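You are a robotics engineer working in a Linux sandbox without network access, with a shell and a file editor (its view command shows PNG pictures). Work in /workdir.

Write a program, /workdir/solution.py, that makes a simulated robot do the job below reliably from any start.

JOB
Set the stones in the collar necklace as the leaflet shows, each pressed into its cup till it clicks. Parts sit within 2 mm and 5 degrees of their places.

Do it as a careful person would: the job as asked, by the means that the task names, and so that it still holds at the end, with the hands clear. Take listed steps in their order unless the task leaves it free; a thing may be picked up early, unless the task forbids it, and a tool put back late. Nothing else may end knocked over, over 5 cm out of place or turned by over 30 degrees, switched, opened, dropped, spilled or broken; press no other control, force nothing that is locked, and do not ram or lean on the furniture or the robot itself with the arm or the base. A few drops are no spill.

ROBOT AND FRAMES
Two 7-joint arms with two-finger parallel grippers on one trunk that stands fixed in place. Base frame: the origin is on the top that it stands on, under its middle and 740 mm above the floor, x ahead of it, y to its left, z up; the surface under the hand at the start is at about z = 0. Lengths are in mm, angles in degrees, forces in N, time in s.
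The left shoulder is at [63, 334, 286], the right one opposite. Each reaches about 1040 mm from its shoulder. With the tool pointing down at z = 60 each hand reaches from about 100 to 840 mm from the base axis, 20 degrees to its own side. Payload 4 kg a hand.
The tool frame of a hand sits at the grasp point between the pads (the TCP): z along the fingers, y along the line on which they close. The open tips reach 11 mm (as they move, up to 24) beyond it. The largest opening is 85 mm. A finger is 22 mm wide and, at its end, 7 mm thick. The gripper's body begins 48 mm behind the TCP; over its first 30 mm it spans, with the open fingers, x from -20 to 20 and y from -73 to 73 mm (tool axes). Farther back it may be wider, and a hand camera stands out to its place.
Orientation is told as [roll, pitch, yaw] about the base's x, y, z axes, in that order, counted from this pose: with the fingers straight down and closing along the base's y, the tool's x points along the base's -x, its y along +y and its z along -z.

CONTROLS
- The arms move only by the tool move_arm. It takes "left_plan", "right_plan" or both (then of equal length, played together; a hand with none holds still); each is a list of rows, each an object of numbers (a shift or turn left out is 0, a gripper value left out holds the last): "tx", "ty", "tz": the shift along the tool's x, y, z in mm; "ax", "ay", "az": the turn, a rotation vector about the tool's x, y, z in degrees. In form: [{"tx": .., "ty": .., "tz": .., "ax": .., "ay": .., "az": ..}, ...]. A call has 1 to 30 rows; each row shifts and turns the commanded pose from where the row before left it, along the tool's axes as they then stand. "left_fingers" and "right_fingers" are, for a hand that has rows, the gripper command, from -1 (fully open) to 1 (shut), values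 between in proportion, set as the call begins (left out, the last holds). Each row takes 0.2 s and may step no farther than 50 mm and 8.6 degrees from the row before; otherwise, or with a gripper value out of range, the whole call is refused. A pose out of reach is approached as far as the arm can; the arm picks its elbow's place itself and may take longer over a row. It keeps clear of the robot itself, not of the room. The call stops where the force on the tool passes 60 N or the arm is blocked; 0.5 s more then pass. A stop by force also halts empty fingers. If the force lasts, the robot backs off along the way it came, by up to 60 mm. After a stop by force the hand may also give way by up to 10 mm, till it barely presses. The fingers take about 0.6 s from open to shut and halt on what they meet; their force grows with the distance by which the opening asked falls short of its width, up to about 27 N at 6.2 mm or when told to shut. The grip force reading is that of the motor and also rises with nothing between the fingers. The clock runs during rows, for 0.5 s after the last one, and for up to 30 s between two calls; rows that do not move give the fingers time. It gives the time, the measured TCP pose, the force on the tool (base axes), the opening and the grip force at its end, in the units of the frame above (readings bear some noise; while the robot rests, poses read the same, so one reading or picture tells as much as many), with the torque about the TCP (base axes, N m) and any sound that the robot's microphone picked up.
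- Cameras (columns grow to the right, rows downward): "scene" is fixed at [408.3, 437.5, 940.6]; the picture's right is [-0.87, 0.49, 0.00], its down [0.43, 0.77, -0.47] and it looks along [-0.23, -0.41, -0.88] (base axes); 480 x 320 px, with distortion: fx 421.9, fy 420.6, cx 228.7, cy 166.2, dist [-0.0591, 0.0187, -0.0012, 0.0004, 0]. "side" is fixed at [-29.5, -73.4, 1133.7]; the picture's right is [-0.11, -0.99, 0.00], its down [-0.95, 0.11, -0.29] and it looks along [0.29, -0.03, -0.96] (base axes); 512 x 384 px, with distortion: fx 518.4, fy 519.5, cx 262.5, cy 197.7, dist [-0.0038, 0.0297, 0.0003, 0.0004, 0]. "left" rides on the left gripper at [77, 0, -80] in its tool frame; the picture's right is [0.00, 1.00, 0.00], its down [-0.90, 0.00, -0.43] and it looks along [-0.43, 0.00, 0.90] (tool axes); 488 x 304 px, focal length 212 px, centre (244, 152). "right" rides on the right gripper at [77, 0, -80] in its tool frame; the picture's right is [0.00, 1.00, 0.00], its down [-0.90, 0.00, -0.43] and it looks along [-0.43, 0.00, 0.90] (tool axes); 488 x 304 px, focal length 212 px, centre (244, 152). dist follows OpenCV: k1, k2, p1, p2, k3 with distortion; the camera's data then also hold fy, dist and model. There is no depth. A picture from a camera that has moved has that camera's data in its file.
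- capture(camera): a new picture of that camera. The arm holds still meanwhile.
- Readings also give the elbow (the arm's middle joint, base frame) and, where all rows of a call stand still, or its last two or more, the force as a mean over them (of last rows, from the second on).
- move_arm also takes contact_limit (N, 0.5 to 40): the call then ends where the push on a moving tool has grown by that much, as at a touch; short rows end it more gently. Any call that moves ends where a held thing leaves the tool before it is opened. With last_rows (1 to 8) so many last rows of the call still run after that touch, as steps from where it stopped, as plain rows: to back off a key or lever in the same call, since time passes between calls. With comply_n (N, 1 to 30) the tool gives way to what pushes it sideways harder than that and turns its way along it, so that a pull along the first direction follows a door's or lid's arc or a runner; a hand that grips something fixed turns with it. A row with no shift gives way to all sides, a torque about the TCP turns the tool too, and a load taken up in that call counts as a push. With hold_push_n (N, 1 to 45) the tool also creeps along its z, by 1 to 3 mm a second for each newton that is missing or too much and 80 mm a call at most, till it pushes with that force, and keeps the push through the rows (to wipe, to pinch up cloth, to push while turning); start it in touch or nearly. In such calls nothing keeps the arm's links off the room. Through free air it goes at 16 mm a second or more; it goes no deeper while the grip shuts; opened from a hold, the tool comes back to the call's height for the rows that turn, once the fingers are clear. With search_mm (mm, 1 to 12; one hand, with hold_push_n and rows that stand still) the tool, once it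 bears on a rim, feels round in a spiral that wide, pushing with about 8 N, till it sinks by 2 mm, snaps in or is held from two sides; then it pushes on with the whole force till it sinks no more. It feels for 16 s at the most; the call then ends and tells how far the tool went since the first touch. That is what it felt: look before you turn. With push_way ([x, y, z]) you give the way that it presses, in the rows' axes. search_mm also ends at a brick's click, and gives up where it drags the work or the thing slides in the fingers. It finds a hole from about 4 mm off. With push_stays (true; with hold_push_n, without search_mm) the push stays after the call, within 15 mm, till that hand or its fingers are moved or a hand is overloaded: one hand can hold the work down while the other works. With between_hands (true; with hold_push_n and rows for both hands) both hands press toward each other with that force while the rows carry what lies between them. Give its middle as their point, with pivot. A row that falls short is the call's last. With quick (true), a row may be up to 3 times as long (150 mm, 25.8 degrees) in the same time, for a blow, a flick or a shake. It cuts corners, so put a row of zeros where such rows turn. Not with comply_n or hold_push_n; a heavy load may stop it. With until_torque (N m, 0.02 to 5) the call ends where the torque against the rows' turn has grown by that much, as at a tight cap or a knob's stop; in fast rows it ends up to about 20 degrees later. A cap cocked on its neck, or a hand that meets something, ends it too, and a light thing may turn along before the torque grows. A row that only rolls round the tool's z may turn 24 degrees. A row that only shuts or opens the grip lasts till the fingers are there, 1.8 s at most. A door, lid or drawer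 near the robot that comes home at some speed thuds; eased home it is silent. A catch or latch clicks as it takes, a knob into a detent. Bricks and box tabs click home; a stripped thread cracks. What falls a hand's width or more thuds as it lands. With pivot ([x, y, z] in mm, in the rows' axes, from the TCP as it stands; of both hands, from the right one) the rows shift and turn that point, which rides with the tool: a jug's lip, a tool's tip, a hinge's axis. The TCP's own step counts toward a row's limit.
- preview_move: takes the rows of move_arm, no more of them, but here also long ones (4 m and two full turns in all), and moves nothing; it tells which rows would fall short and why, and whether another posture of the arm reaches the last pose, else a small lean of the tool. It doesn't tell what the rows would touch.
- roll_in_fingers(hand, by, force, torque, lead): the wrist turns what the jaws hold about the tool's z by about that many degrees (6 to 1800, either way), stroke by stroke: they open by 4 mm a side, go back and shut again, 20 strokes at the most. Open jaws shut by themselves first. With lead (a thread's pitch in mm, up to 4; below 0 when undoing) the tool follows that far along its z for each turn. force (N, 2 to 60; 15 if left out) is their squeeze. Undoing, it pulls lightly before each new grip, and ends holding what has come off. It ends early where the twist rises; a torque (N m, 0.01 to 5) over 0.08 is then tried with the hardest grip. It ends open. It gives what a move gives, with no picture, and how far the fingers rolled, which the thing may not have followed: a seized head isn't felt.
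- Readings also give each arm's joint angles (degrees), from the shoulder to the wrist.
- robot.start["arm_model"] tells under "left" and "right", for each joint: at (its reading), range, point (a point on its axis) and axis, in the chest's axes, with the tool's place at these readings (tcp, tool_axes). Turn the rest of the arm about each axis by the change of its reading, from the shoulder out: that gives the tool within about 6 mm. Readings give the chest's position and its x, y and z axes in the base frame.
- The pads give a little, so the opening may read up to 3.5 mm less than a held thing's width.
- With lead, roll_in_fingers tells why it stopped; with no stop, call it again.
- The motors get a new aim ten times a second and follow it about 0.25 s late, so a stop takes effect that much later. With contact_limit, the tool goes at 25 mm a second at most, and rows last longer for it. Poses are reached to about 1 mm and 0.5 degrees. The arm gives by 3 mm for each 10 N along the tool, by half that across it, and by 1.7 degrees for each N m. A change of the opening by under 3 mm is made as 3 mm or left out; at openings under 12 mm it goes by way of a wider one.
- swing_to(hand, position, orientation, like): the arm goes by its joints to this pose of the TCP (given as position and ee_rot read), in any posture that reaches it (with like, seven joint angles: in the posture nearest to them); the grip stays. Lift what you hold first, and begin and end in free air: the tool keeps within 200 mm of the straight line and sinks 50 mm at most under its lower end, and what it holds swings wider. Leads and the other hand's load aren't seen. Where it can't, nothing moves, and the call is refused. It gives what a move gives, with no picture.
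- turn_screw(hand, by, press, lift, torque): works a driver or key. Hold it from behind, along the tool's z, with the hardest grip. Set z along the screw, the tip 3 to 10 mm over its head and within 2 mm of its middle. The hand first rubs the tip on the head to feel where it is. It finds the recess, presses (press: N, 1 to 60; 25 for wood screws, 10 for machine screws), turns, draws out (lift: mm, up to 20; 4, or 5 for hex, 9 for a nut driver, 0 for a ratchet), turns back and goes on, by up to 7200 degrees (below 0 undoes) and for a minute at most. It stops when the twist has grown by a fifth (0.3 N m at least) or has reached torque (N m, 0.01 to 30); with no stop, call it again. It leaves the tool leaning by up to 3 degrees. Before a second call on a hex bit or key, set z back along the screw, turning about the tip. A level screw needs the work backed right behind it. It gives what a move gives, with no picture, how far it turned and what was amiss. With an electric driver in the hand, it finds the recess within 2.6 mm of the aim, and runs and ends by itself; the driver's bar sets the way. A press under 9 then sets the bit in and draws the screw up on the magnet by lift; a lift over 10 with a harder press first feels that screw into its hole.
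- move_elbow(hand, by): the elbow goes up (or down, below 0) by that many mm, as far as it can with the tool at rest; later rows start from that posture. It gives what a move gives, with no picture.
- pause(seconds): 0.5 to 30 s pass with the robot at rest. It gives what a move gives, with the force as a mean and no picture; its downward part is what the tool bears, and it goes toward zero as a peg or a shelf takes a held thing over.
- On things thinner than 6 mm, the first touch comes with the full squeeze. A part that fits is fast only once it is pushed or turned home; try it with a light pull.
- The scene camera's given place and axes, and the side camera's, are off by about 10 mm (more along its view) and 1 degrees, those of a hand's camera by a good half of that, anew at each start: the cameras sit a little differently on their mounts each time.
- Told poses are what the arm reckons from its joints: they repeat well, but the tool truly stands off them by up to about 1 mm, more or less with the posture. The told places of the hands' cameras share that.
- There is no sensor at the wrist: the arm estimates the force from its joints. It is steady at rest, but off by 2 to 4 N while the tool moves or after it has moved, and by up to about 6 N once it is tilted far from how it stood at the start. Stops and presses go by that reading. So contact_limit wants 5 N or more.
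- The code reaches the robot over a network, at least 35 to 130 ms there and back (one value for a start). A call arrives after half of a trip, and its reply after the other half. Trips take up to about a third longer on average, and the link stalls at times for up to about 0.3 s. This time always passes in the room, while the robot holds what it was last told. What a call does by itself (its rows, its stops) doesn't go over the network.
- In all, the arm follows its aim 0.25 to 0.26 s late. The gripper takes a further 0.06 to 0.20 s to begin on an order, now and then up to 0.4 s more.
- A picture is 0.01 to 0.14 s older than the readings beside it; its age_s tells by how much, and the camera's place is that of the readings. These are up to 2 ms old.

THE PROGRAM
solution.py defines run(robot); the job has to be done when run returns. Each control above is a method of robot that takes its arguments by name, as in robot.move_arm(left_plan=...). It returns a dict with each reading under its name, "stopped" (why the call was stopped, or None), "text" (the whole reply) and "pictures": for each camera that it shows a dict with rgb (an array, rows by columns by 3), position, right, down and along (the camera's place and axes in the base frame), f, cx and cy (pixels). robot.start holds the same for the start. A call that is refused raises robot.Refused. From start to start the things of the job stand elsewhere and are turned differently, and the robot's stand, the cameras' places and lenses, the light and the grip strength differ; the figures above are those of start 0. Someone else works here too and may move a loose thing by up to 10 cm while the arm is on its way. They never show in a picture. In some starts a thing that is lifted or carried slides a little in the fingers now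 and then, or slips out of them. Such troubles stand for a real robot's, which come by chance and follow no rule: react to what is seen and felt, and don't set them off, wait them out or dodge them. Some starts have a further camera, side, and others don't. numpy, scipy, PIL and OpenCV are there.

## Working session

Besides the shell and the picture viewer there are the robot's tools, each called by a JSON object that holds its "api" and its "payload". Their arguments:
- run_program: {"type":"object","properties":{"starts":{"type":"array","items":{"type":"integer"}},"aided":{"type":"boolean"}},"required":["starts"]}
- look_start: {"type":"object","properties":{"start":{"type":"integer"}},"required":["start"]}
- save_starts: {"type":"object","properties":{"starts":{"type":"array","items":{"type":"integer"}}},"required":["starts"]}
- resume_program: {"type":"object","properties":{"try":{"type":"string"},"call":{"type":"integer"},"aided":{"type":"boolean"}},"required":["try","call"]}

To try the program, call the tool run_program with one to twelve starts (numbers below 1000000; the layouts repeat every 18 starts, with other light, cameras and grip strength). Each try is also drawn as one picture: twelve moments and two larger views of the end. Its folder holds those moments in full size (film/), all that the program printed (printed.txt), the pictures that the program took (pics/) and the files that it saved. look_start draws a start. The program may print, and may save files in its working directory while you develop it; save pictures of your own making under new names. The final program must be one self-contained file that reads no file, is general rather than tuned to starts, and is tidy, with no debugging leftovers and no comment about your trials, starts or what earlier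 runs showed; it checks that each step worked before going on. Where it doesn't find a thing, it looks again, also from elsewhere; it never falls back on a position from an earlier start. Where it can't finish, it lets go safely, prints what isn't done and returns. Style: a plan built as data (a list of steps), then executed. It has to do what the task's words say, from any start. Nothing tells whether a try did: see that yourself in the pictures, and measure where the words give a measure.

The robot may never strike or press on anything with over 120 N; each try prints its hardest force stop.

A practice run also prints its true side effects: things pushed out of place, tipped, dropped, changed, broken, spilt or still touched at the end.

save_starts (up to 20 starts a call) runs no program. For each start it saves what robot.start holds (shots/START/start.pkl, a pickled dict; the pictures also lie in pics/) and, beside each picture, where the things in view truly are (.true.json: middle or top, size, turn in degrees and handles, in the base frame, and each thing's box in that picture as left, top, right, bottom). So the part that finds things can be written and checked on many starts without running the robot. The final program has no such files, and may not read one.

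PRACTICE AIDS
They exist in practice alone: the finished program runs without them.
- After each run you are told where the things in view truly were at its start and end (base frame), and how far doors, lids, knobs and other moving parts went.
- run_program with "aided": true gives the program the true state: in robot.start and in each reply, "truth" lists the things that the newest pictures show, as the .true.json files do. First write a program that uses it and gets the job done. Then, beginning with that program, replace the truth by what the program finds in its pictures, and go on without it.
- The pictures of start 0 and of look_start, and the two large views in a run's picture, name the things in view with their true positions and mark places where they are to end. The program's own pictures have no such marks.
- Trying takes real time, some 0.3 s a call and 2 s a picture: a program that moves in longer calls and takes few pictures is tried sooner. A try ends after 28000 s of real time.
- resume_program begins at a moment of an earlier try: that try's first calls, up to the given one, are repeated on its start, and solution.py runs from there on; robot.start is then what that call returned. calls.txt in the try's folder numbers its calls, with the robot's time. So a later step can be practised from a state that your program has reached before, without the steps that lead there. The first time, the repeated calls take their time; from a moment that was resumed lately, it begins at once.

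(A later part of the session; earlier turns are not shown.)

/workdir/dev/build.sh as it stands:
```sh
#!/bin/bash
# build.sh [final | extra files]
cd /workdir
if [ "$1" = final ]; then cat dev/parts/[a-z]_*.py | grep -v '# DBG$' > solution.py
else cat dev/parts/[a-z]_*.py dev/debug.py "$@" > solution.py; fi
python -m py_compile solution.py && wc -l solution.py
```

```bash
cd /workdir; cat dev/parts/e_plan.py
```

```text
# ------------------------------------------------------------------------------------------------
# Planning grips and ways
# ------------------------------------------------------------------------------------------------

# The hand behind its fingers as balls (x, y, z, radius) in the tool frame; the last is the camera.
HAND_BALLS = np.array([(0, 30, -58, 21), (0, -30, -58, 21), (0, 0, -62, 22), (0, 0, -95, 38),
                       (0, 0, -130, 42), (0, 0, -180, 44), (0, 0, -245, 44), (0, 0, -310, 46),
                       (77, 0, -90, 24)], float)
BALL_MARGIN = 14.0
TRAVEL_Z, LOOK_Z, HOVER = 88.0, 66.0, 35.0
OPEN_MIDDLE = np.array([310.0, 0.0, 135.0])
PICK_SLACK, PUT_SLACK = 8.0, 5.0        # how much wider than the stone the fingers open
BAND_MIDDLE = (CHAMFER + BAND_TOP) / 2
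TIP_CLEARANCE = {"set": 2.3, "turn": 0.3, "shift": 0.9, "rescue": 0.9}     # over the stone's lowest point
SPARE_PLACES = [(u, v, MAT_Z) for u in (-20, 30, 80, 130) for v in (-285, -230, -175, 175, 230, 285)]


@functools.lru_cache(maxsize=None)
def hand_probes(opening):
    """Points of the fingers and the balls of the hand, as (x, y, z, radius) in the tool frame."""
    tip, inner = tip_reach(opening), opening / 2
    finger = np.vstack([
        box_corners((-11, -4, 4, 11), (inner, inner + PAD_THICKNESS), (tip, tip - 10, tip - 22)),
        box_corners((-8, 0, 8), (inner + 14,), (tip - 6, tip - 18, tip - 30)),
        box_corners((-15, 15), (inner + 1, inner + 12, inner + 24), (tip - 40,))])
    return np.vstack([with_z(finger, 0), with_z(finger * [1, -1, 1], 0), HAND_BALLS])


class Room:
    """What the hand has to keep clear of, as upright prisms."""

    def __init__(self, board, stones, wanted=None):
        self.board, posts = board, []
        for cup in board.cups:
            x, y, _ = board.necklace(cup.place)
            posts.append((x, y, RADII[cup.kind] + RIM_WIDTH + 0.2, RIM_Z))
            if cup.filled:
                posts.append((x, y, RADII[cup.kind], HOME_Z + STONE_HEIGHT))
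        for stone in stones:
            if stone is not wanted:
                x, y, z = stone.middle
                flat = stone.pose is not None and stone.pose.tilt < 5
                radius = RADII[stone.kind or "teardrop"]
                posts.append((x, y, radius + 0.5, z + 7) if flat else (x, y, radius + 2, z + 11))
            elif stone.on_pad:
                wires = board.necklace(with_z(board.wires, RIM_Z))
                posts += [(x, y, 2.5, z) for x, y, z in wires[np.linalg.norm(wires - stone.middle, axis=1) < 40]]
        self.posts = np.vstack([COLUMNS, posts])

    def gap(self, poses, opening):
        """The least sideways gap between the hand in these poses and what it doesn't pass over."""
        probes = hand_probes(round(opening))
        points = np.vstack([pose(probes[:, :3]) for pose in poses])
        radius = np.tile(probes[:, 3], len(poses))
        bottom = points[:, 2] - radius - np.where(radius > 0, 4.0, 0.2)
        local = self.board.frame.local(points)
        to_leaflet = local[:, 0] - MAT_BOX[0] + 10 + 0.3 * points[:, 2]
        sides = np.column_stack([
            np.linalg.norm(points[:, None, :2] - self.posts[:, :2], axis=2) - self.posts[:, 2],
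            outside_box(local, MAT_BOX), outside_box(local, PAD_BOX), to_leaflet, np.full(len(points), -50.0)])
        tops = np.r_[self.posts[:, 3], MAT_Z, PAD_Z, 280.0, TABLE_Z]
        return float((np.where(bottom[:, None] < tops, sides, 200.0).min(axis=1)
                      - radius - BALL_MARGIN * (radius > 0)).min())

    def awkwardness(self, hand, pose, opening):
        """A cost of working at a pose and of hovering over it; infinite where that can't be done."""
        poses = [pose, pose.shifted(HOVER * UP)]
        strain = max(hand.strain(each) for each in poses)
        gap = self.gap(poses, opening) if strain < 0.95 else 0.0
        return 2 * strain ** 2 + 0.25 * max(0.0, 6 - gap) if gap > 1 else np.inf

    def way(self, hand, start, end, opening):
        """The poses of a way from start to end that passes over the stones, or None."""
        def raised(pose):
            return pose.at_height(max(pose.p[2], TRAVEL_Z))

        def drawn_out(pose):
            offset = OPEN_MIDDLE - pose.p
            return pose.shifted(offset * 120 / max(120, np.linalg.norm(offset))).at_height(OPEN_MIDDLE[2])

        def righted(pose):
            return tool_pose(pose.p, yaw_and_lean(pose.R)[0])

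        choices = [(raised,), (raised, righted), (raised, drawn_out), (raised, drawn_out, righted),
                   (raised, drawn_out, drawn_out, righted)]
        if np.linalg.norm(end.p - start.p) < 40:
            choices.insert(0, ())
        allowed = min(0.5, self.gap([start], opening)), max(1.0, hand.strain(start))
        for stages in choices:
            out, back = ([*itertools.accumulate(stages, lambda pose, stage: stage(pose), initial=pose)]
                         for pose in (start, end))
            way = hand.route(*out[1:], *back[::-1], start=start)
            if self.gap(way, opening) >= allowed[0] and max(map(hand.strain, way)) <= allowed[1]:
                return way
        return None


@dataclass
class Transfer:
    """How a hand takes a stone and where it lets go of it."""
    cost: float
    hand: Hand
    width: float
    held: Pose          # the stone in the tool's frame
    pick: Pose
    cup: Cup            # None if it goes to a spare place
    put: Pose = None


def grip_lines(stone):
    """The level lines along which fingers can close on the band: (point, direction, width)."""
    outline, pose = OUTLINES[stone.kind], stone.pose
    normals = edge_normals(outline)
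    if 12 < pose.tilt < 168:
        normals = np.outer((1, -1), unit(np.cross(UP, pose.R[:, 2])) @ pose.R[:, :2])
    for normal in normals:
        across, along = outline @ normal, outline @ [-normal[1], normal[0]]
        faces = [along[across > across.max() - 0.3], along[across < across.min() + 0.3]]
        low, high = max(face.min() for face in faces), min(face.max() for face in faces)
        if len(normals) == 2 or (high > low - 0.5 and min(map(len, faces)) > 1):
            point = normal * (across.max() + across.min()) / 2 + np.array([-normal[1], normal[0]]) * (low + high) / 2
            yield with_z(point, BAND_MIDDLE), with_z(normal, 0), float(np.ptp(across))


def any_lines(stone):
    """Level lines through the stone in all directions, for where it can't be taken by two faces."""
    point = np.array([0.0, 0.0, BAND_MIDDLE])
    for direction in with_z(DIRECTIONS, 0) @ stone.pose.R:
        across = (SHAPES[stone.kind].corners - point) @ direction
        yield point + direction * (across.max() + across.min()) / 2, direction, float(np.ptp(across))


def pitch_pairs(stone, aim):
    """The pitches of the tool at taking and at letting go, with a cost for each pair."""
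    tilt = stone.pose.tilt
    if aim != "turn":
        pitches = {"set": range(-30, 31, 10), "shift": range(-30, 51, 10), "rescue": (-20, 0, 20)}[aim]
        return [(pitch, pitch, (pitch / 25) ** 2) for pitch in pitches]
    turns = [(tilt - 90, 0.0)] if tilt > 130 else [(tilt - left, left / 25) for left in (0, 15, 28) if left < tilt]
    pairs = [(low, low + by, cost + (low / 35) ** 2 + ((low + by) / 70) ** 2)
             for by, cost in turns for low in range(-35, 1, 5) if low + by <= 72]
    return pairs + [(high, low, cost) for low, high, cost in pairs]


def grips(stone, aim):
    """Ways to hold the stone, as (cost, width, stone in the tool's frame, pitch at letting go)."""
    shape, pose = SHAPES[stone.kind], stone.pose
    lines = list(any_lines(stone) if aim == "rescue" else grip_lines(stone))
    narrowest = min(width for _, _, width in lines)
    patch = box_corners((-1.5, 0, 1.5), (0,), np.linspace(-2.7, 2.7, 10))
    floors = [pose(shape.corners)[:, 2].min() + 0.9]
    if aim == "rescue" and stone.on_pad and floors[0] < RIM_Z:
        floors.append(RIM_Z + 0.4)
    for (point, direction, width), (first, last, cost) in itertools.product(lines, pitch_pairs(stone, aim)):
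        closing = unit((pose.R @ direction) * [1, 1, 0])
        turned = turn(closing * (last - first)) @ pose.R
        if aim == "turn" and angle_between(turned[:, 2], UP) > pose.tilt - abs(last - first) + 2:
            continue
        height = ((point - shape.corners) @ turned[2]).max()
        rotation = tool_pose(point, bearing(closing) - 90, first).R.T @ pose.R
        touching = patch @ np.array([np.cross(direction, UP), direction, UP]) @ rotation.T
        if aim == "turn":       # a stone that is left on its side should lie low
            cost += 0.5 * (height - 7) * (pose.tilt > 130)
        else:
            cost += 0.4 * (width - narrowest)
        for floor, offset in itertools.product(floors, (0, 2, -2, 3.5, -3.5, 5, -5, 7.5, -7.5)):
            rooms = pose(point)[2] - floor, height - TIP_CLEARANCE[aim]
            depth = min(5.0, *((room - PAD_HALF_WIDTH * abs(np.sin(pitch)) - offset * np.sin(pitch)) / np.cos(pitch)
                               for room, pitch in zip(rooms, np.radians([first, last]))))
            covered = np.mean((touching[:, 2] < depth) & (abs(touching[:, 0] + offset) < PAD_HALF_WIDTH))
            if covered >= (0.15 if aim == "rescue" else 0.5):
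                held = Pose(np.array([offset, 0, tip_reach(width) - depth]) - rotation @ point, rotation)
                yield cost + 5 * (1 - covered) + 0.06 * abs(offset), width, held, last


def puts(transfer, kind, pitch, room):
    """The tool's poses at which it could let go: over the cup, or over a spare place on the mat."""
    if transfer.cup is not None:
        for spin in range(0, 360, SYMMETRY[kind]):
            seated = Pose(with_z(transfer.cup.place[:2], SEATED_Z), about_z(spin))
            yield room.board.necklace @ seated @ transfer.held.inverse()
        return
    for place in room.board.frame(SPARE_PLACES):
        if (np.linalg.norm(room.posts[:, :2] - place[:2], axis=1) - room.posts[:, 2]).min() > 28:
            for yaw in range(0, 360, 30):
                rotation = tool_pose(place, yaw, pitch).R @ transfer.held.R
                yield standing_on(SHAPES[kind], rotation, place, MAT_Z) @ transfer.held.inverse()


def pressing_pose(point, put):
    """The upright tool with its shut fingertips on a seated stone, turned as it let go of it."""
    return tool_pose(with_z(point[:2], SEATED_Z + STONE_HEIGHT + tip_reach(0)), yaw_and_lean(put.R)[0])


def detour(hand, start, end):
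    change = hand.polar(end) - hand.polar(start)
    return abs(change[3]) / 250 + np.linalg.norm(end.p - start.p) / 600


def sequel_cost(transfer, put, room):
    """How awkward the next step is: pressing, turning a stone off its side, or a grip the other way round."""
    hand, stone = transfer.hand, put @ transfer.held
    if transfer.cup is not None:
        return 0.0 if hand.strain(pressing_pose(put.p, put)) < 0.85 else np.inf
    yaw, pitch = (bearing(stone.R[:, 2]), -20) if 45 < stone.tilt < 135 else (yaw_and_lean(put.R)[0], 0)
    return min(room.awkwardness(hand, tool_pose(with_z(stone.p[:2], MAT_Z + 32), yaw + 180, pitch), 25), 4.0)


def completed(transfer, kind, pitch, room):
    """The transfer with its best place of letting go; at an infinite cost if there is none."""
    hand, options = transfer.hand, [(np.inf, None)]
    for put in puts(transfer, kind, pitch, room):
        cost = room.awkwardness(hand, put, transfer.width + PUT_SLACK)
        if np.isfinite(cost):
            options.append((cost + detour(hand, transfer.pick, put) + sequel_cost(transfer, put, room), put))
    cost, put = min(options, key=lambda option: option[0])
    return replace(transfer, cost=transfer.cost + cost, put=put)


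def plan_transfers(stone, aim, cup, hands, room):
    """Transfers that set, turn, shift or rescue a stone, the best first."""
    holds, transfers = list(grips(stone, aim)), []
    for hand in hands:
        picks = []
        for cost, width, held, pitch in holds:
            pick = stone.pose @ held.inverse()
            cost += room.awkwardness(hand, pick, width + PICK_SLACK)
            if np.isfinite(cost):
                cost += 1.5 if hand.parked else detour(hand, hand.goal, pick) + 0.5 * (not hovers(hand, pick))
                picks.append((Transfer(cost, hand, width, held, pick, cup), pitch))
        taken = []
        for transfer, pitch in sorted(picks, key=lambda pick: pick[0].cost):
            apart = [abs(turn_vector(other.pick.R.T @ transfer.pick.R)).max() for other in taken]
            if len(taken) < 10 and min(apart, default=90) > 4:
                transfer = completed(transfer, stone.kind, pitch, room)
                if np.isfinite(transfer.cost):
                    taken.append(transfer)
        transfers += taken
    return sorted(transfers, key=lambda transfer: transfer.cost)


def hovers(hand, pick):
    """Whether the hand stands about over this pose."""
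    return (np.linalg.norm(hand.goal.p - pick.p - HOVER * UP) < 7
            and np.linalg.norm(turn_vector(hand.goal.R.T @ pick.R)) < 17)


def viewpoints(hand, point, distance, room, unlike=None):
    """Tool poses from which the camera sees a point from about that far, the best first."""
    options = []
    for twist, pitch, ahead in itertools.product(range(30, 331, 20), (0, 15, -15, 28, -28), (0, 9, 20, 30)):
        pose = tool_pose(point, bearing(point - hand.shoulder) + twist, pitch)
        sight = pose.R @ turn([0, -ahead, 0]) @ UP
        pose = pose.shifted(-distance * sight - pose.R @ CAMERA_IN_TOOL)
        slant = angle_between(sight, -UP)
        if slant < 46 and np.hypot(*(pose.p - hand.shoulder)[:2]) > 200:
            farther = max(0.0, (pose.p[2] - LOOK_Z) / sight[2])
            pose = pose.shifted(-farther * sight)
            cost = room.awkwardness(hand, pose, 60) + (pitch / 30) ** 2 + (slant / 30) ** 2
            cost += farther / 25 + 0.3 * (ahead == 0)
            cost += 0 if hand.parked else detour(hand, hand.goal, pose)
            cost += 3 * (unlike is not None and angle_between(sight, point - unlike.camera.p) < 25)
            options.append((cost, pose))
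    return [pose for cost, pose in sorted(options, key=lambda option: option[0]) if np.isfinite(cost)]
```

```bash
cd /workdir; cat dev/parts/f_job.py dev/debug.py
```

```text
# ------------------------------------------------------------------------------------------------
# Doing the job
# ------------------------------------------------------------------------------------------------

CLOSE_LOOK, WIDE_LOOK, LOOK_OPENING = 140.0, 225.0, 50.0
FAIR_FIT = 0.6          # the largest misfit at which it is known how a stone lies
ATTEMPTS = 16
# Where to try for the cup's opening, along and across the fingers' width.
HOPS = [(0, 0, 0), (1.6, 0, 0), (-1.6, 0, 0), (0.8, 1.4, 0), (-0.8, -1.4, 0), (0.8, -1.4, 0), (-0.8, 1.4, 0),
        (3.2, 0, 0), (-3.2, 0, 0)]


class Job:
    def __init__(self, robot):
        self.hands = [Hand(robot, side) for side in ("left", "right")]
        self.hand = self.hands[0]
        self.cups = [Cup(step, kind, np.array([u, v, RIM_Z])) for step, kind, u, v in PLAN]
        self.board = None
        self.stones = []        # the loose stones that have been seen
        self.carried = None     # the stone in the fingers, with its transfer
        self.begun = False      # whether a stone has been handled
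        self.troubled = False

    def room(self, wanted=None):
        return Room(self.board, self.stones, wanted)

    def empty_cups(self):
        return [cup for cup in self.cups if not cup.filled]

    def all_found(self):
        return len(self.stones) >= len(self.empty_cups())

    def lacks(self, kind):
        """Whether fewer stones of this kind are known to lie round the pad than are still to be set."""
        known = [stone for stone in self.stones if stone.kind == kind and not stone.on_pad]
        return len(known) < sum(cup.kind == kind for cup in self.empty_cups())

    # Getting ready

    def prepare(self):
        self.hands[1].park()
        necklace = self.find_necklace()
        for hand in self.hands:
            self.use(hand)
            necklace = self.calibrate(necklace)
        self.search(OPEN_MIDDLE, self.all_found)

    def find_necklace(self):
        hand = self.hand
        for x, y in ((330, -80), (330, 80), (290, -220), (400, -80)):
            hand.move(*hand.route(tool_pose((x, y, 260), 180)), opening=FULL_OPENING)
            score, necklace, _ = match_necklace(hand.look(), self.cups, np.array([x - 70.0, y]), 160,
                                                range(0, 360, 5))
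            if score > 0.55:
                return necklace
        raise Trouble("the necklace wasn't found")

    def calibrate(self, necklace):
        """Find the camera's mount from the cups, seen from all round, and the height by a touch."""
        hand, sighted = self.hand, []
        twists = sorted((60, 130, 200, 280), reverse=bool(hand.polar(hand.goal)[3] > 180))
        for twist, aside in zip(twists + [165, 95, 240], itertools.cycle((55, -55))):
            middle = necklace([95, 0, 0])
            yaw = bearing(middle - hand.shoulder) + twist
            way = hand.route(tool_pose(middle + about_z(yaw) @ [20, aside, 125], yaw))
            if not hand.can_follow(way):
                continue
            hand.move(*way, opening=FULL_OPENING)
            view = hand.look()
            yaws = bearing(necklace.R[:, 0]) + np.arange(-4, 5)
            scales = (1.0,) if sighted else np.arange(0.88, 1.13, 0.02)
            _, seen, scale = match_necklace(view, self.cups, middle, 30, yaws, scales)
            sightings = sight_cups(view, seen, self.cups, scale, 3.0)
            if len(sightings) >= 2:
                sighted.append((view, sightings))
                hand.mount, necklace, _ = adjust(sighted, necklace)
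            if len(sighted) >= 4:
                break
        else:
            raise Trouble("the cups can't be made out")
        views = [view for view, _ in sighted]
        self.feel_height(necklace([20, 0, PAD_Z]))
        for view in views:
            view.refresh()
        sighted = [(view, sight_cups(view, necklace, self.cups) or old) for view, old in sighted]
        hand.mount, necklace, misses = adjust(sighted, necklace)
        say('calibrated', hand.side, hand.mount, hand.bias, necklace.p, bearing(necklace.R[:, 0]), misses)  # DBG
        if misses > 1.5:
            raise Trouble("the camera can't be calibrated")
        self.board = self.board or Board(necklace, self.cups)
        hand.bias += necklace([95, 0, 0]) - self.board.frame([95, 0, 0])
        for view in views:
            view.refresh()
        hand.white = self.board.mat_colour(views)
        for view in views:
            self.note(view)
        return self.board.frame

    def feel_height(self, point):
        hand, z = self.hand, point[2] + tip_reach(0)
        above = tool_pose(with_z(point[:2], TRAVEL_Z), bearing(point - hand.shoulder) + 180)
        hand.move(*hand.route(above), above.at_height(z + 6), opening=0)
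        for _ in range(3):
            if hand.move(above.at_height(z - 4), step=2, contact=5) and abs(hand.pose.p[2] - z) < 2.5:
                hand.bias[2] += hand.pose.p[2] - z
                break
        hand.move(above)

    def use(self, hand):
        if hand is not self.hand:
            say('switch to', hand.side)  # DBG
            self.retire()
            self.hand.park()
            self.hand = hand
        hand.unpark()

    def retire(self):
        """Bring the working hand upright and high over the open middle of the table."""
        hand = self.hand
        twist = np.clip(hand.polar(hand.goal)[3], 80, 280)
        point = np.array([330.0, 30.0 * hand.outward, 220.0])
        pose = tool_pose(point, bearing(point - hand.shoulder) + twist)
        if not self.travel(pose):
            hand.move(hand.goal.at_height(max(hand.goal.p[2], 150)))
            hand.swing(pose)

    def travel(self, end, opening=None, then=(), wanted=None):
        """Go to a pose by a clear way, if there is one and the arm can go on along another."""
        hand = self.hand
        way = self.room(wanted).way(hand, hand.goal, end, opening or hand.opening)
        say('   no way', hand.polar(hand.goal), hand.polar(end)) if way is None else 0  # DBG
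        if way is None or not hand.can_follow([*way, *then]):
            return False
        hand.move(*way, opening=opening)
        return True

    # Finding stones

    def look_at(self, point, distance, unlike=None):
        """Take and note a picture of a place; None if there is nowhere to look from."""
        opening = FULL_OPENING if distance > CLOSE_LOOK else LOOK_OPENING
        for hand in sorted(self.hands, key=lambda hand: hand.parked):
            poses = viewpoints(hand, point, distance, self.room(), unlike)
            if poses:
                self.use(hand)
            for pose in poses[:9:2]:
                if self.travel(pose, opening):
                    view = hand.look()
                    self.note(view)
                    return view
        return None

    def note(self, view):
        """Bring the necklace's pose and the list of loose stones up to date with a picture."""
        self.board.follow(view)
        self.board.mask(view)
        seen = spot_stones(view, self.board, pearls_on_necklace=self.begun and self.lacks("pearl"))
        for stone in list(self.stones):
            match = min(seen, key=lambda other: np.linalg.norm(other.middle - stone.middle), default=None)
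            if match is not None and np.linalg.norm((match.middle - stone.middle)[:2]) < 14:
                seen.remove(match)
                if stone.pose is None:
                    stone.kind, stone.middle = match.kind or stone.kind, match.middle
            elif view.covers(stone.middle, 16) and np.linalg.norm(view.camera.p - stone.middle) < 200:
                if stone.on_pad or not Sighting(view, stone.middle, stone.kind or "pearl").outlines:
                    self.stones.remove(stone)
        self.stones += seen
        [say('  stray', stone.kind, stone.middle, truth_near(stone.middle)) for stone in seen if stone.on_pad]  # DBG

    def search(self, near, enough, unseen=None):
        """Look over the table, outward from a place, till enough has been found; what is left unseen."""
        if unseen is None:
            grid = level_grid(range(0, 480, 40), range(-490, 360, 40), MAT_Z).reshape(-1, 3)
            unseen = [point for point in grid if self.board.in_reach(point)]
        while unseen and not enough():
            target = min(unseen, key=lambda point: np.linalg.norm(point - near))
            patch = [point for point in unseen if np.linalg.norm(point - target) < 100]
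            view = self.look_at(np.mean(patch, axis=0), WIDE_LOOK)
            unseen = [point for point in unseen if point is not target and not (view and view.covers(point))]
            say('  searched', np.mean(patch, axis=0), len(unseen), len(self.stones))  # DBG
        return unseen

    def measure(self, stone, view):
        """Fit the stone to this picture and those before; tell whether that is enough to take it."""
        kinds = {cup.kind for cup in self.empty_cups()}
        if stone.kind in kinds - {"pearl"}:     # glare on gold can pass for a pearl
            kinds = {stone.kind}
        for views in (stone.views[-2:] + [view], stone.views[-1:] + [view], [view])[max(0, 2 - len(stone.views)):]:
            result = measure_stone(views, stone.middle, kinds, self.board)
            say('  fit', stone.kind, len(views), result and (result[0], result[1](MIDDLE), result[1].tilt, bearing(result[1].R[:, 0]), result[2]), truth_near(stone.middle))  # DBG
            if result is not None and (result[2] < FAIR_FIT or (stone.on_pad and len(views) > 1)):
                kind, stone.pose, stone.misfit = result
                stone.middle, stone.views = stone.pose(MIDDLE), views
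                plain = stone.pose.tilt < 1 and stone.misfit < 0.3 and not stone.on_pad
                if plain or len(views) > 1:
                    stone.kind = kind
                return plain or len(views) > 1
        stone.pose, stone.views = None, [view]
        return False

    def examine(self, stone):
        """Look at a stone from close by till it is known how it lies; forget it if that fails."""
        stone.views = []
        for _ in range(4):
            view = self.look_at(stone.middle, CLOSE_LOOK, unlike=stone.views[-1] if stone.views else None)
            if view is None or stone not in self.stones:
                break
            if self.measure(stone, view):
                return True
        self.stones = [other for other in self.stones if other is not stone]
        return False

    def find(self, kind):
        """A loose stone of this kind, or one that lies in the way on the pad, measured from close by."""
        def candidates():
            strays = [stone for stone in self.stones if stone.on_pad and stone.failures < 4]
            others = {cup.kind for cup in self.empty_cups()} - {kind}
            return strays or [stone for stone in self.stones if stone.kind not in others]

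        unseen = None
        for _ in range(2 * len(self.cups)):
            unseen = self.search(self.hand.goal.p, candidates, unseen)
            if not candidates():
                break
            stone = min(candidates(), key=lambda stone: (stone.kind != kind, stone.failures,
                                                         np.linalg.norm(stone.middle - self.hand.goal.p)))
            if self.examine(stone) and stone in candidates():
                return stone
        raise Trouble(f"no loose {kind} stone was found")

    # Moving stones

    def transfers(self, stone, cup):
        """What can be done with a stone: set it, else turn it gem up, else move it to a better place."""
        aims = ["shift", "rescue"]
        if stone.pose.tilt > 12:
            aims.insert(0, "turn")
        elif stone.pose.tilt < 1 and stone.kind == cup.kind:
            aims.insert(0, "set")
        if stone.misfit >= FAIR_FIT or stone.failures > 2:
            aims.reverse()
        for aim in aims:
            transfers = plan_transfers(stone, aim, cup if aim == "set" else None, self.hands, self.room(stone))
            say('  plan', aim, [(t.hand.side[0], round(t.cost, 1), round(t.hand.polar(t.pick)[5]), round(t.hand.polar(t.pick)[3])) for t in transfers[:6]], len(transfers))  # DBG
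            yield from sorted(transfers, key=lambda transfer: transfer.hand is not transfers[0].hand)

    def approach(self, stone, cup):
        """Choose a transfer and hover over the stone, looking till the hand stands right for it."""
        for _ in range(5):
            for transfer in self.transfers(stone, cup):
                pick, put = transfer.pick, transfer.put
                onward = self.room(stone).way(transfer.hand, pick, put.shifted(HOVER * UP), transfer.width)
                if onward is None:
                    continue
                if transfer.hand is self.hand and hovers(self.hand, pick):
                    if self.hand.can_follow([pick, *onward, put]):
                        return transfer
                    continue
                self.use(transfer.hand)
                if self.travel(pick.shifted(HOVER * UP), LOOK_OPENING, [pick, *onward, put], wanted=stone):
                    break
            else:
                raise Trouble(f"there is no way to take the {stone.kind} stone")
            view = self.hand.look()
            self.note(view)
            if stone not in self.stones or not self.measure(stone, view):
                raise Trouble("the stone doesn't lie as it did")
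        raise Trouble("the stone can't be measured well")

    def take(self, stone, transfer, slack=PICK_SLACK):
        hand, pick = self.hand, transfer.pick
        self.begun = True
        hand.move(pick.shifted(16 * UP), step=10, opening=transfer.width + slack)
        for _ in range(2):
            if not hand.move(pick, step=3, contact=7) or hand.pose.p[2] < pick.p[2] + 1.0:
                break
        else:
            raise Trouble("a finger came down on something")
        hand.grip(0)
        say('  took', hand.pose.p - pick.p, 'gap', hand.opening, transfer.width, 'held', transfer.held.p, 'pitch', hand.polar(pick)[5], hand.polar(transfer.put)[5], hand.joints)  # DBG
        self.stones.remove(stone)
        self.carried = stone, transfer
        transfer.held = transfer.held.shifted(hand.pose.local(pick.p) * [1, 0, 1])
        if hand.opening < 6 or (transfer.cup and not -2.0 < hand.opening - transfer.width < 1.6):
            raise Trouble("the fingers didn't close on the stone's band")

    def carry(self, pose):
        if not self.travel(pose):
            raise Trouble("there is no way to carry the stone")
        if self.hand.opening < 6:
            raise Trouble("the stone has left the fingers")

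    def let_go(self):
        """Open a little and lift the fingers off the stone; the stone, where it was left."""
        (stone, transfer), hand = self.carried, self.hand
        middle = hand.pose(transfer.held(MIDDLE))
        hand.grip(max(hand.opening, transfer.width) + PUT_SLACK)
        self.carried = None
        self.stones.append(Stone(stone.kind, middle, failures=-1))
        hand.move(hand.goal.shifted(18 * UP), step=6)
        return self.stones[-1]

    def put_down(self, put):
        self.carry(put.shifted(10 * UP))
        self.hand.move(put.shifted(-0.7 * UP), step=2, pushing=True)
        say('  put', self.hand.pose.p - put.p, self.hand.force, self.hand.joints)  # DBG
        self.let_go()

    def aim_at_cup(self, transfer):
        """Look at the cup from over it; the tool's pose that seats the held stone there."""
        cup, put = transfer.cup, transfer.put
        ahead = unit(put.R[:, 0] * [1, 1, 0])
        for back in (20, 38, 55):
            self.carry(put.shifted(HOVER * UP - (back + max(0, 25 * put.R[2, 0])) * ahead))
            view = self.hand.look()
            middle = self.board.follow(view).get(cup)
            say('  hover cup', None if middle is None else (middle - self.board.frame(cup.place)), 'true', truth_in_hand(view), transfer.held([0, 0, 6]))  # DBG
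            VIEWS[-1].update(held=(transfer.held.p, transfer.held.R), kind=cup.kind)  # DBG
            if middle is not None:
                stone = put @ transfer.held
                spin = wrap(bearing(self.board.necklace.R[:, 0]) - bearing(stone.R[:, 0]), SYMMETRY[cup.kind])
                return Pose(with_z(middle[:2], SEATED_Z), about_z(spin) @ stone.R) @ transfer.held.inverse()
        raise Trouble("the cup can't be made out")

    def seat(self, transfer):
        """Lower the stone into its cup; where it bears on the rim, try again a little aside."""
        hand, heights = self.hand, {}
        put = self.aim_at_cup(transfer)
        put = EXPERIMENT(self, put)  # DBG
        hand.move(put.shifted(18 * UP), put.shifted(6 * UP), step=20)
        say('  above', about_z(yaw_and_lean(put.R)[0]).T @ (hand.pose.p - put.p))  # DBG
        for hop in HOPS + [None]:
            hop = hop or min(heights, key=heights.get)
            heights[hop] = hand.probe(put.shifted(about_z(yaw_and_lean(put.R)[0]) @ hop))
            say('  seat', hop, about_z(yaw_and_lean(put.R)[0]).T @ (hand.pose.p - put.p), hand.force)  # DBG
            if heights[hop] < max(0.7, max(heights.values()) - 1.2):
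                hand.move(hand.goal.at_height(hand.pose.p[2]), pushing=True)
                return
            if heights[hop] > 7:
                break
        raise Trouble("the stone doesn't sink into its cup")

    def press(self, stone):
        """Press the stone with the shut fingertips, if it sits low in its cup; whether it snapped in."""
        hand, top = self.hand, pressing_pose(stone.middle, self.hand.goal)
        hand.move(top.shifted(10 * UP), opening=0)
        unloaded = hand.force
        height = hand.probe(top)
        say('  top', top.local(hand.pose.p) * [1, 1, -1], hand.force, hand.opening)  # DBG
        if -2.5 < height < 1.0:
            hand.press(top, unloaded)
        hand.move(top.shifted(12 * UP), pushing=True)
        return hand.has_heard("snap")

    def free_hand(self):
        """Lift the hand and lay down what it may still hold."""
        hand = self.hand
        hand.move(hand.goal.at_height(max(hand.goal.p[2], TRAVEL_Z)), step=20)
        if self.carried is not None and hand.opening >= 6:
            stone, transfer = self.carried
            pitch = hand.polar(transfer.pick)[5]
            put = completed(replace(transfer, pick=hand.goal, cup=None), stone.kind, pitch, self.room()).put
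            if put is None:
                raise Trouble("there is no place to lay the stone down")
            self.put_down(put)
        self.carried = None

    def recover(self):
        """After a trouble, free the hand and look where it was for a stone that has gone astray."""
        carried, place = self.carried, with_z(self.hand.pose.p[:2], PAD_Z)
        self.free_hand()
        self.troubled = False
        if carried is not None:
            view = self.look_at(place, WIDE_LOOK)
            if not self.all_found():
                self.look_at(place, WIDE_LOOK, unlike=view)
            self.search(place, self.all_found)

    def advance(self, cup):
        """Bring a stone into the cup, or one step nearer to it."""
        stone = self.find(cup.kind)
        stone.failures += 1
        transfer = self.approach(stone, cup)
        self.take(stone, transfer)
        if transfer.cup is None:
            self.put_down(transfer.put)
            return
        self.seat(transfer)
        seated = self.hand.goal
        stone = self.let_go()
        if not self.press(stone):
            self.take(stone, replace(transfer, pick=seated.shifted(0.5 * UP), cup=None), PUT_SLACK)
            raise Trouble("the stone didn't snap in and was taken out")

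    def fill(self, cup):
        for hand in self.hands:
            hand.sounds.clear()
        for _ in range(ATTEMPTS):
            try:
                if self.troubled:
                    self.recover()
                self.advance(cup)
            except Trouble as trouble:
                print(f"Step {cup.step}, {cup.kind}: {trouble}; trying again.")
                self.troubled = True
            if self.hand.has_heard("snap"):
                cup.filled, place = True, self.board.necklace(cup.place)
                self.stones = [stone for stone in self.stones if np.linalg.norm((stone.middle - place)[:2]) > 8]
                return
        raise Trouble(f"a {cup.kind} stone couldn't be set")

    def finish(self):
        """Leave nothing in the fingers, and the hand clear of the work."""
        for _ in range(3):
            try:
                self.free_hand()
                if self.board is not None:
                    self.retire()
                return
            except Trouble as trouble:
                print(f"Clearing the hand: {trouble}.")


def run(robot):
    robot = Logged(robot)  # DBG
    job = Job(robot)
    JOB[0] = job  # DBG
    try:
        job.prepare()
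        for cup in job.cups:
            say('CUP', cup.kind, cup.place)  # DBG
            job.fill(cup)
    except Trouble as trouble:
        print(f"Stopped: {trouble}.")
    finally:  # DBG
        dump(job)  # DBG
    job.finish()
    left = [f"step {cup.step} {cup.kind}" for cup in job.empty_cups()]
    print("Not done: " + ", ".join(left) + "." if left else "All stones are set.")


import pickle, time
JOB=[None]; LOG=[]; LAST=[None]; TRUTH=[[]]; NCALL=[0]; VIEWS=[]; T0=time.time()
def fmt(x):
    if isinstance(x,np.ndarray): return '['+' '.join(f'{v:.1f}' if abs(v)>=10 else f'{v:.2f}' for v in x.ravel())+']'
    if isinstance(x,(float,np.floating)): return f'{x:.2f}'
    if isinstance(x,(tuple,list)): return '('+' '.join(fmt(v) for v in x)+')'
    return str(x)
DBGF=[None]; TIMES={}
def say(*a):
    if DBGF[0] is None: DBGF[0]=open('dbg.txt','w') if 'data' not in __import__('sys').modules else __import__('sys').stdout
    _print(f'#{NCALL[0]}',*[fmt(x) for x in a],flush=True,file=DBGF[0])
import builtins; _print=builtins.print
if 'data' not in __import__('sys').modules:
    def print(*a):
        say('PRINT',*a)
        if 'trying again' not in str(a[0]): _print(*a)
def truth_near(p):
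    T=[t for t in TRUTH[0] if 'stone' in t['name']]
    if not T: return ''
    t=min(T,key=lambda t:np.linalg.norm(t['centre']-p)); return f"T:{t['name'][:4]} {t['centre']} y{t['yaw']} t{t['tilt']}"
def truth_in_hand(view):
    T=[t for t in TRUTH[0] if 'stone' in t['name']]
    if not T: return ''
    t=min(T,key=lambda t:np.linalg.norm(t['centre']-view.tool([0,0,20]))); return view.tool.local(t['centre']),t['tilt']
class Logged:
    def __init__(s,r): s.r=r; s.start=r.start; s.Refused=r.Refused
    def __getattr__(s,n):
        def f(**k):
            t=time.time(); rep=getattr(s.r,n)(**k); NCALL[0]+=1; LAST[0]=rep; TIMES.setdefault(n+'_search'*('search_mm' in k),[]).append(time.time()-t)
            if rep.get('truth') is not None and n=='capture': TRUTH[0]=rep['truth']
            if rep.get('stopped') and 'as much as' not in rep['stopped']: say('   STOP',rep['stopped'][:90],rep['left_wrist_force'],rep['right_wrist_force'],rep['left_joint angles'],rep['right_joint angles'])
            if rep.get('heard') and 'snap' not in str(rep['heard']): say('   HEARD',rep['heard'])
            return rep
        return f
_look=Hand.look
def look(h):
    rep=h.robot.capture(camera=h.side); v=View(h,rep['pictures'][h.side])
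    pic=dict(rep['pictures'][h.side]); pic['rgb']=cv2.imencode('.png',pic['rgb'])[1]
    VIEWS.append(dict(tag=NCALL[0],side=h.side,pic=pic,told=(h.told.p,h.told.R),opening=h.opening,truth=rep.get('truth'),joints=h.joints))
    if JOB[0] and JOB[0].board: b=JOB[0].board; VIEWS[-1].update(necklace=(b.necklace.p,b.necklace.R),filled=[c.filled for c in b.cups])
    return v
Hand.look=look
def dump(job):
    say('real time',time.time()-T0,'cpu',time.process_time(),[(k,len(v),round(sum(v))) for k,v in TIMES.items()])
    pickle.dump(dict(log=VIEWS,err=LOG,hands={h.side:(h.mount,h.bias,job.board.frame.p,job.board.frame.R,h.white) for h in job.hands if job.board is not None}),open('log.pkl','wb'))
def EXPERIMENT(job,put): return put
```

```bash
cd /workdir; cp -r dev/parts dev/parts_021; dev/build.sh
```

```text
1738 solution.py
```

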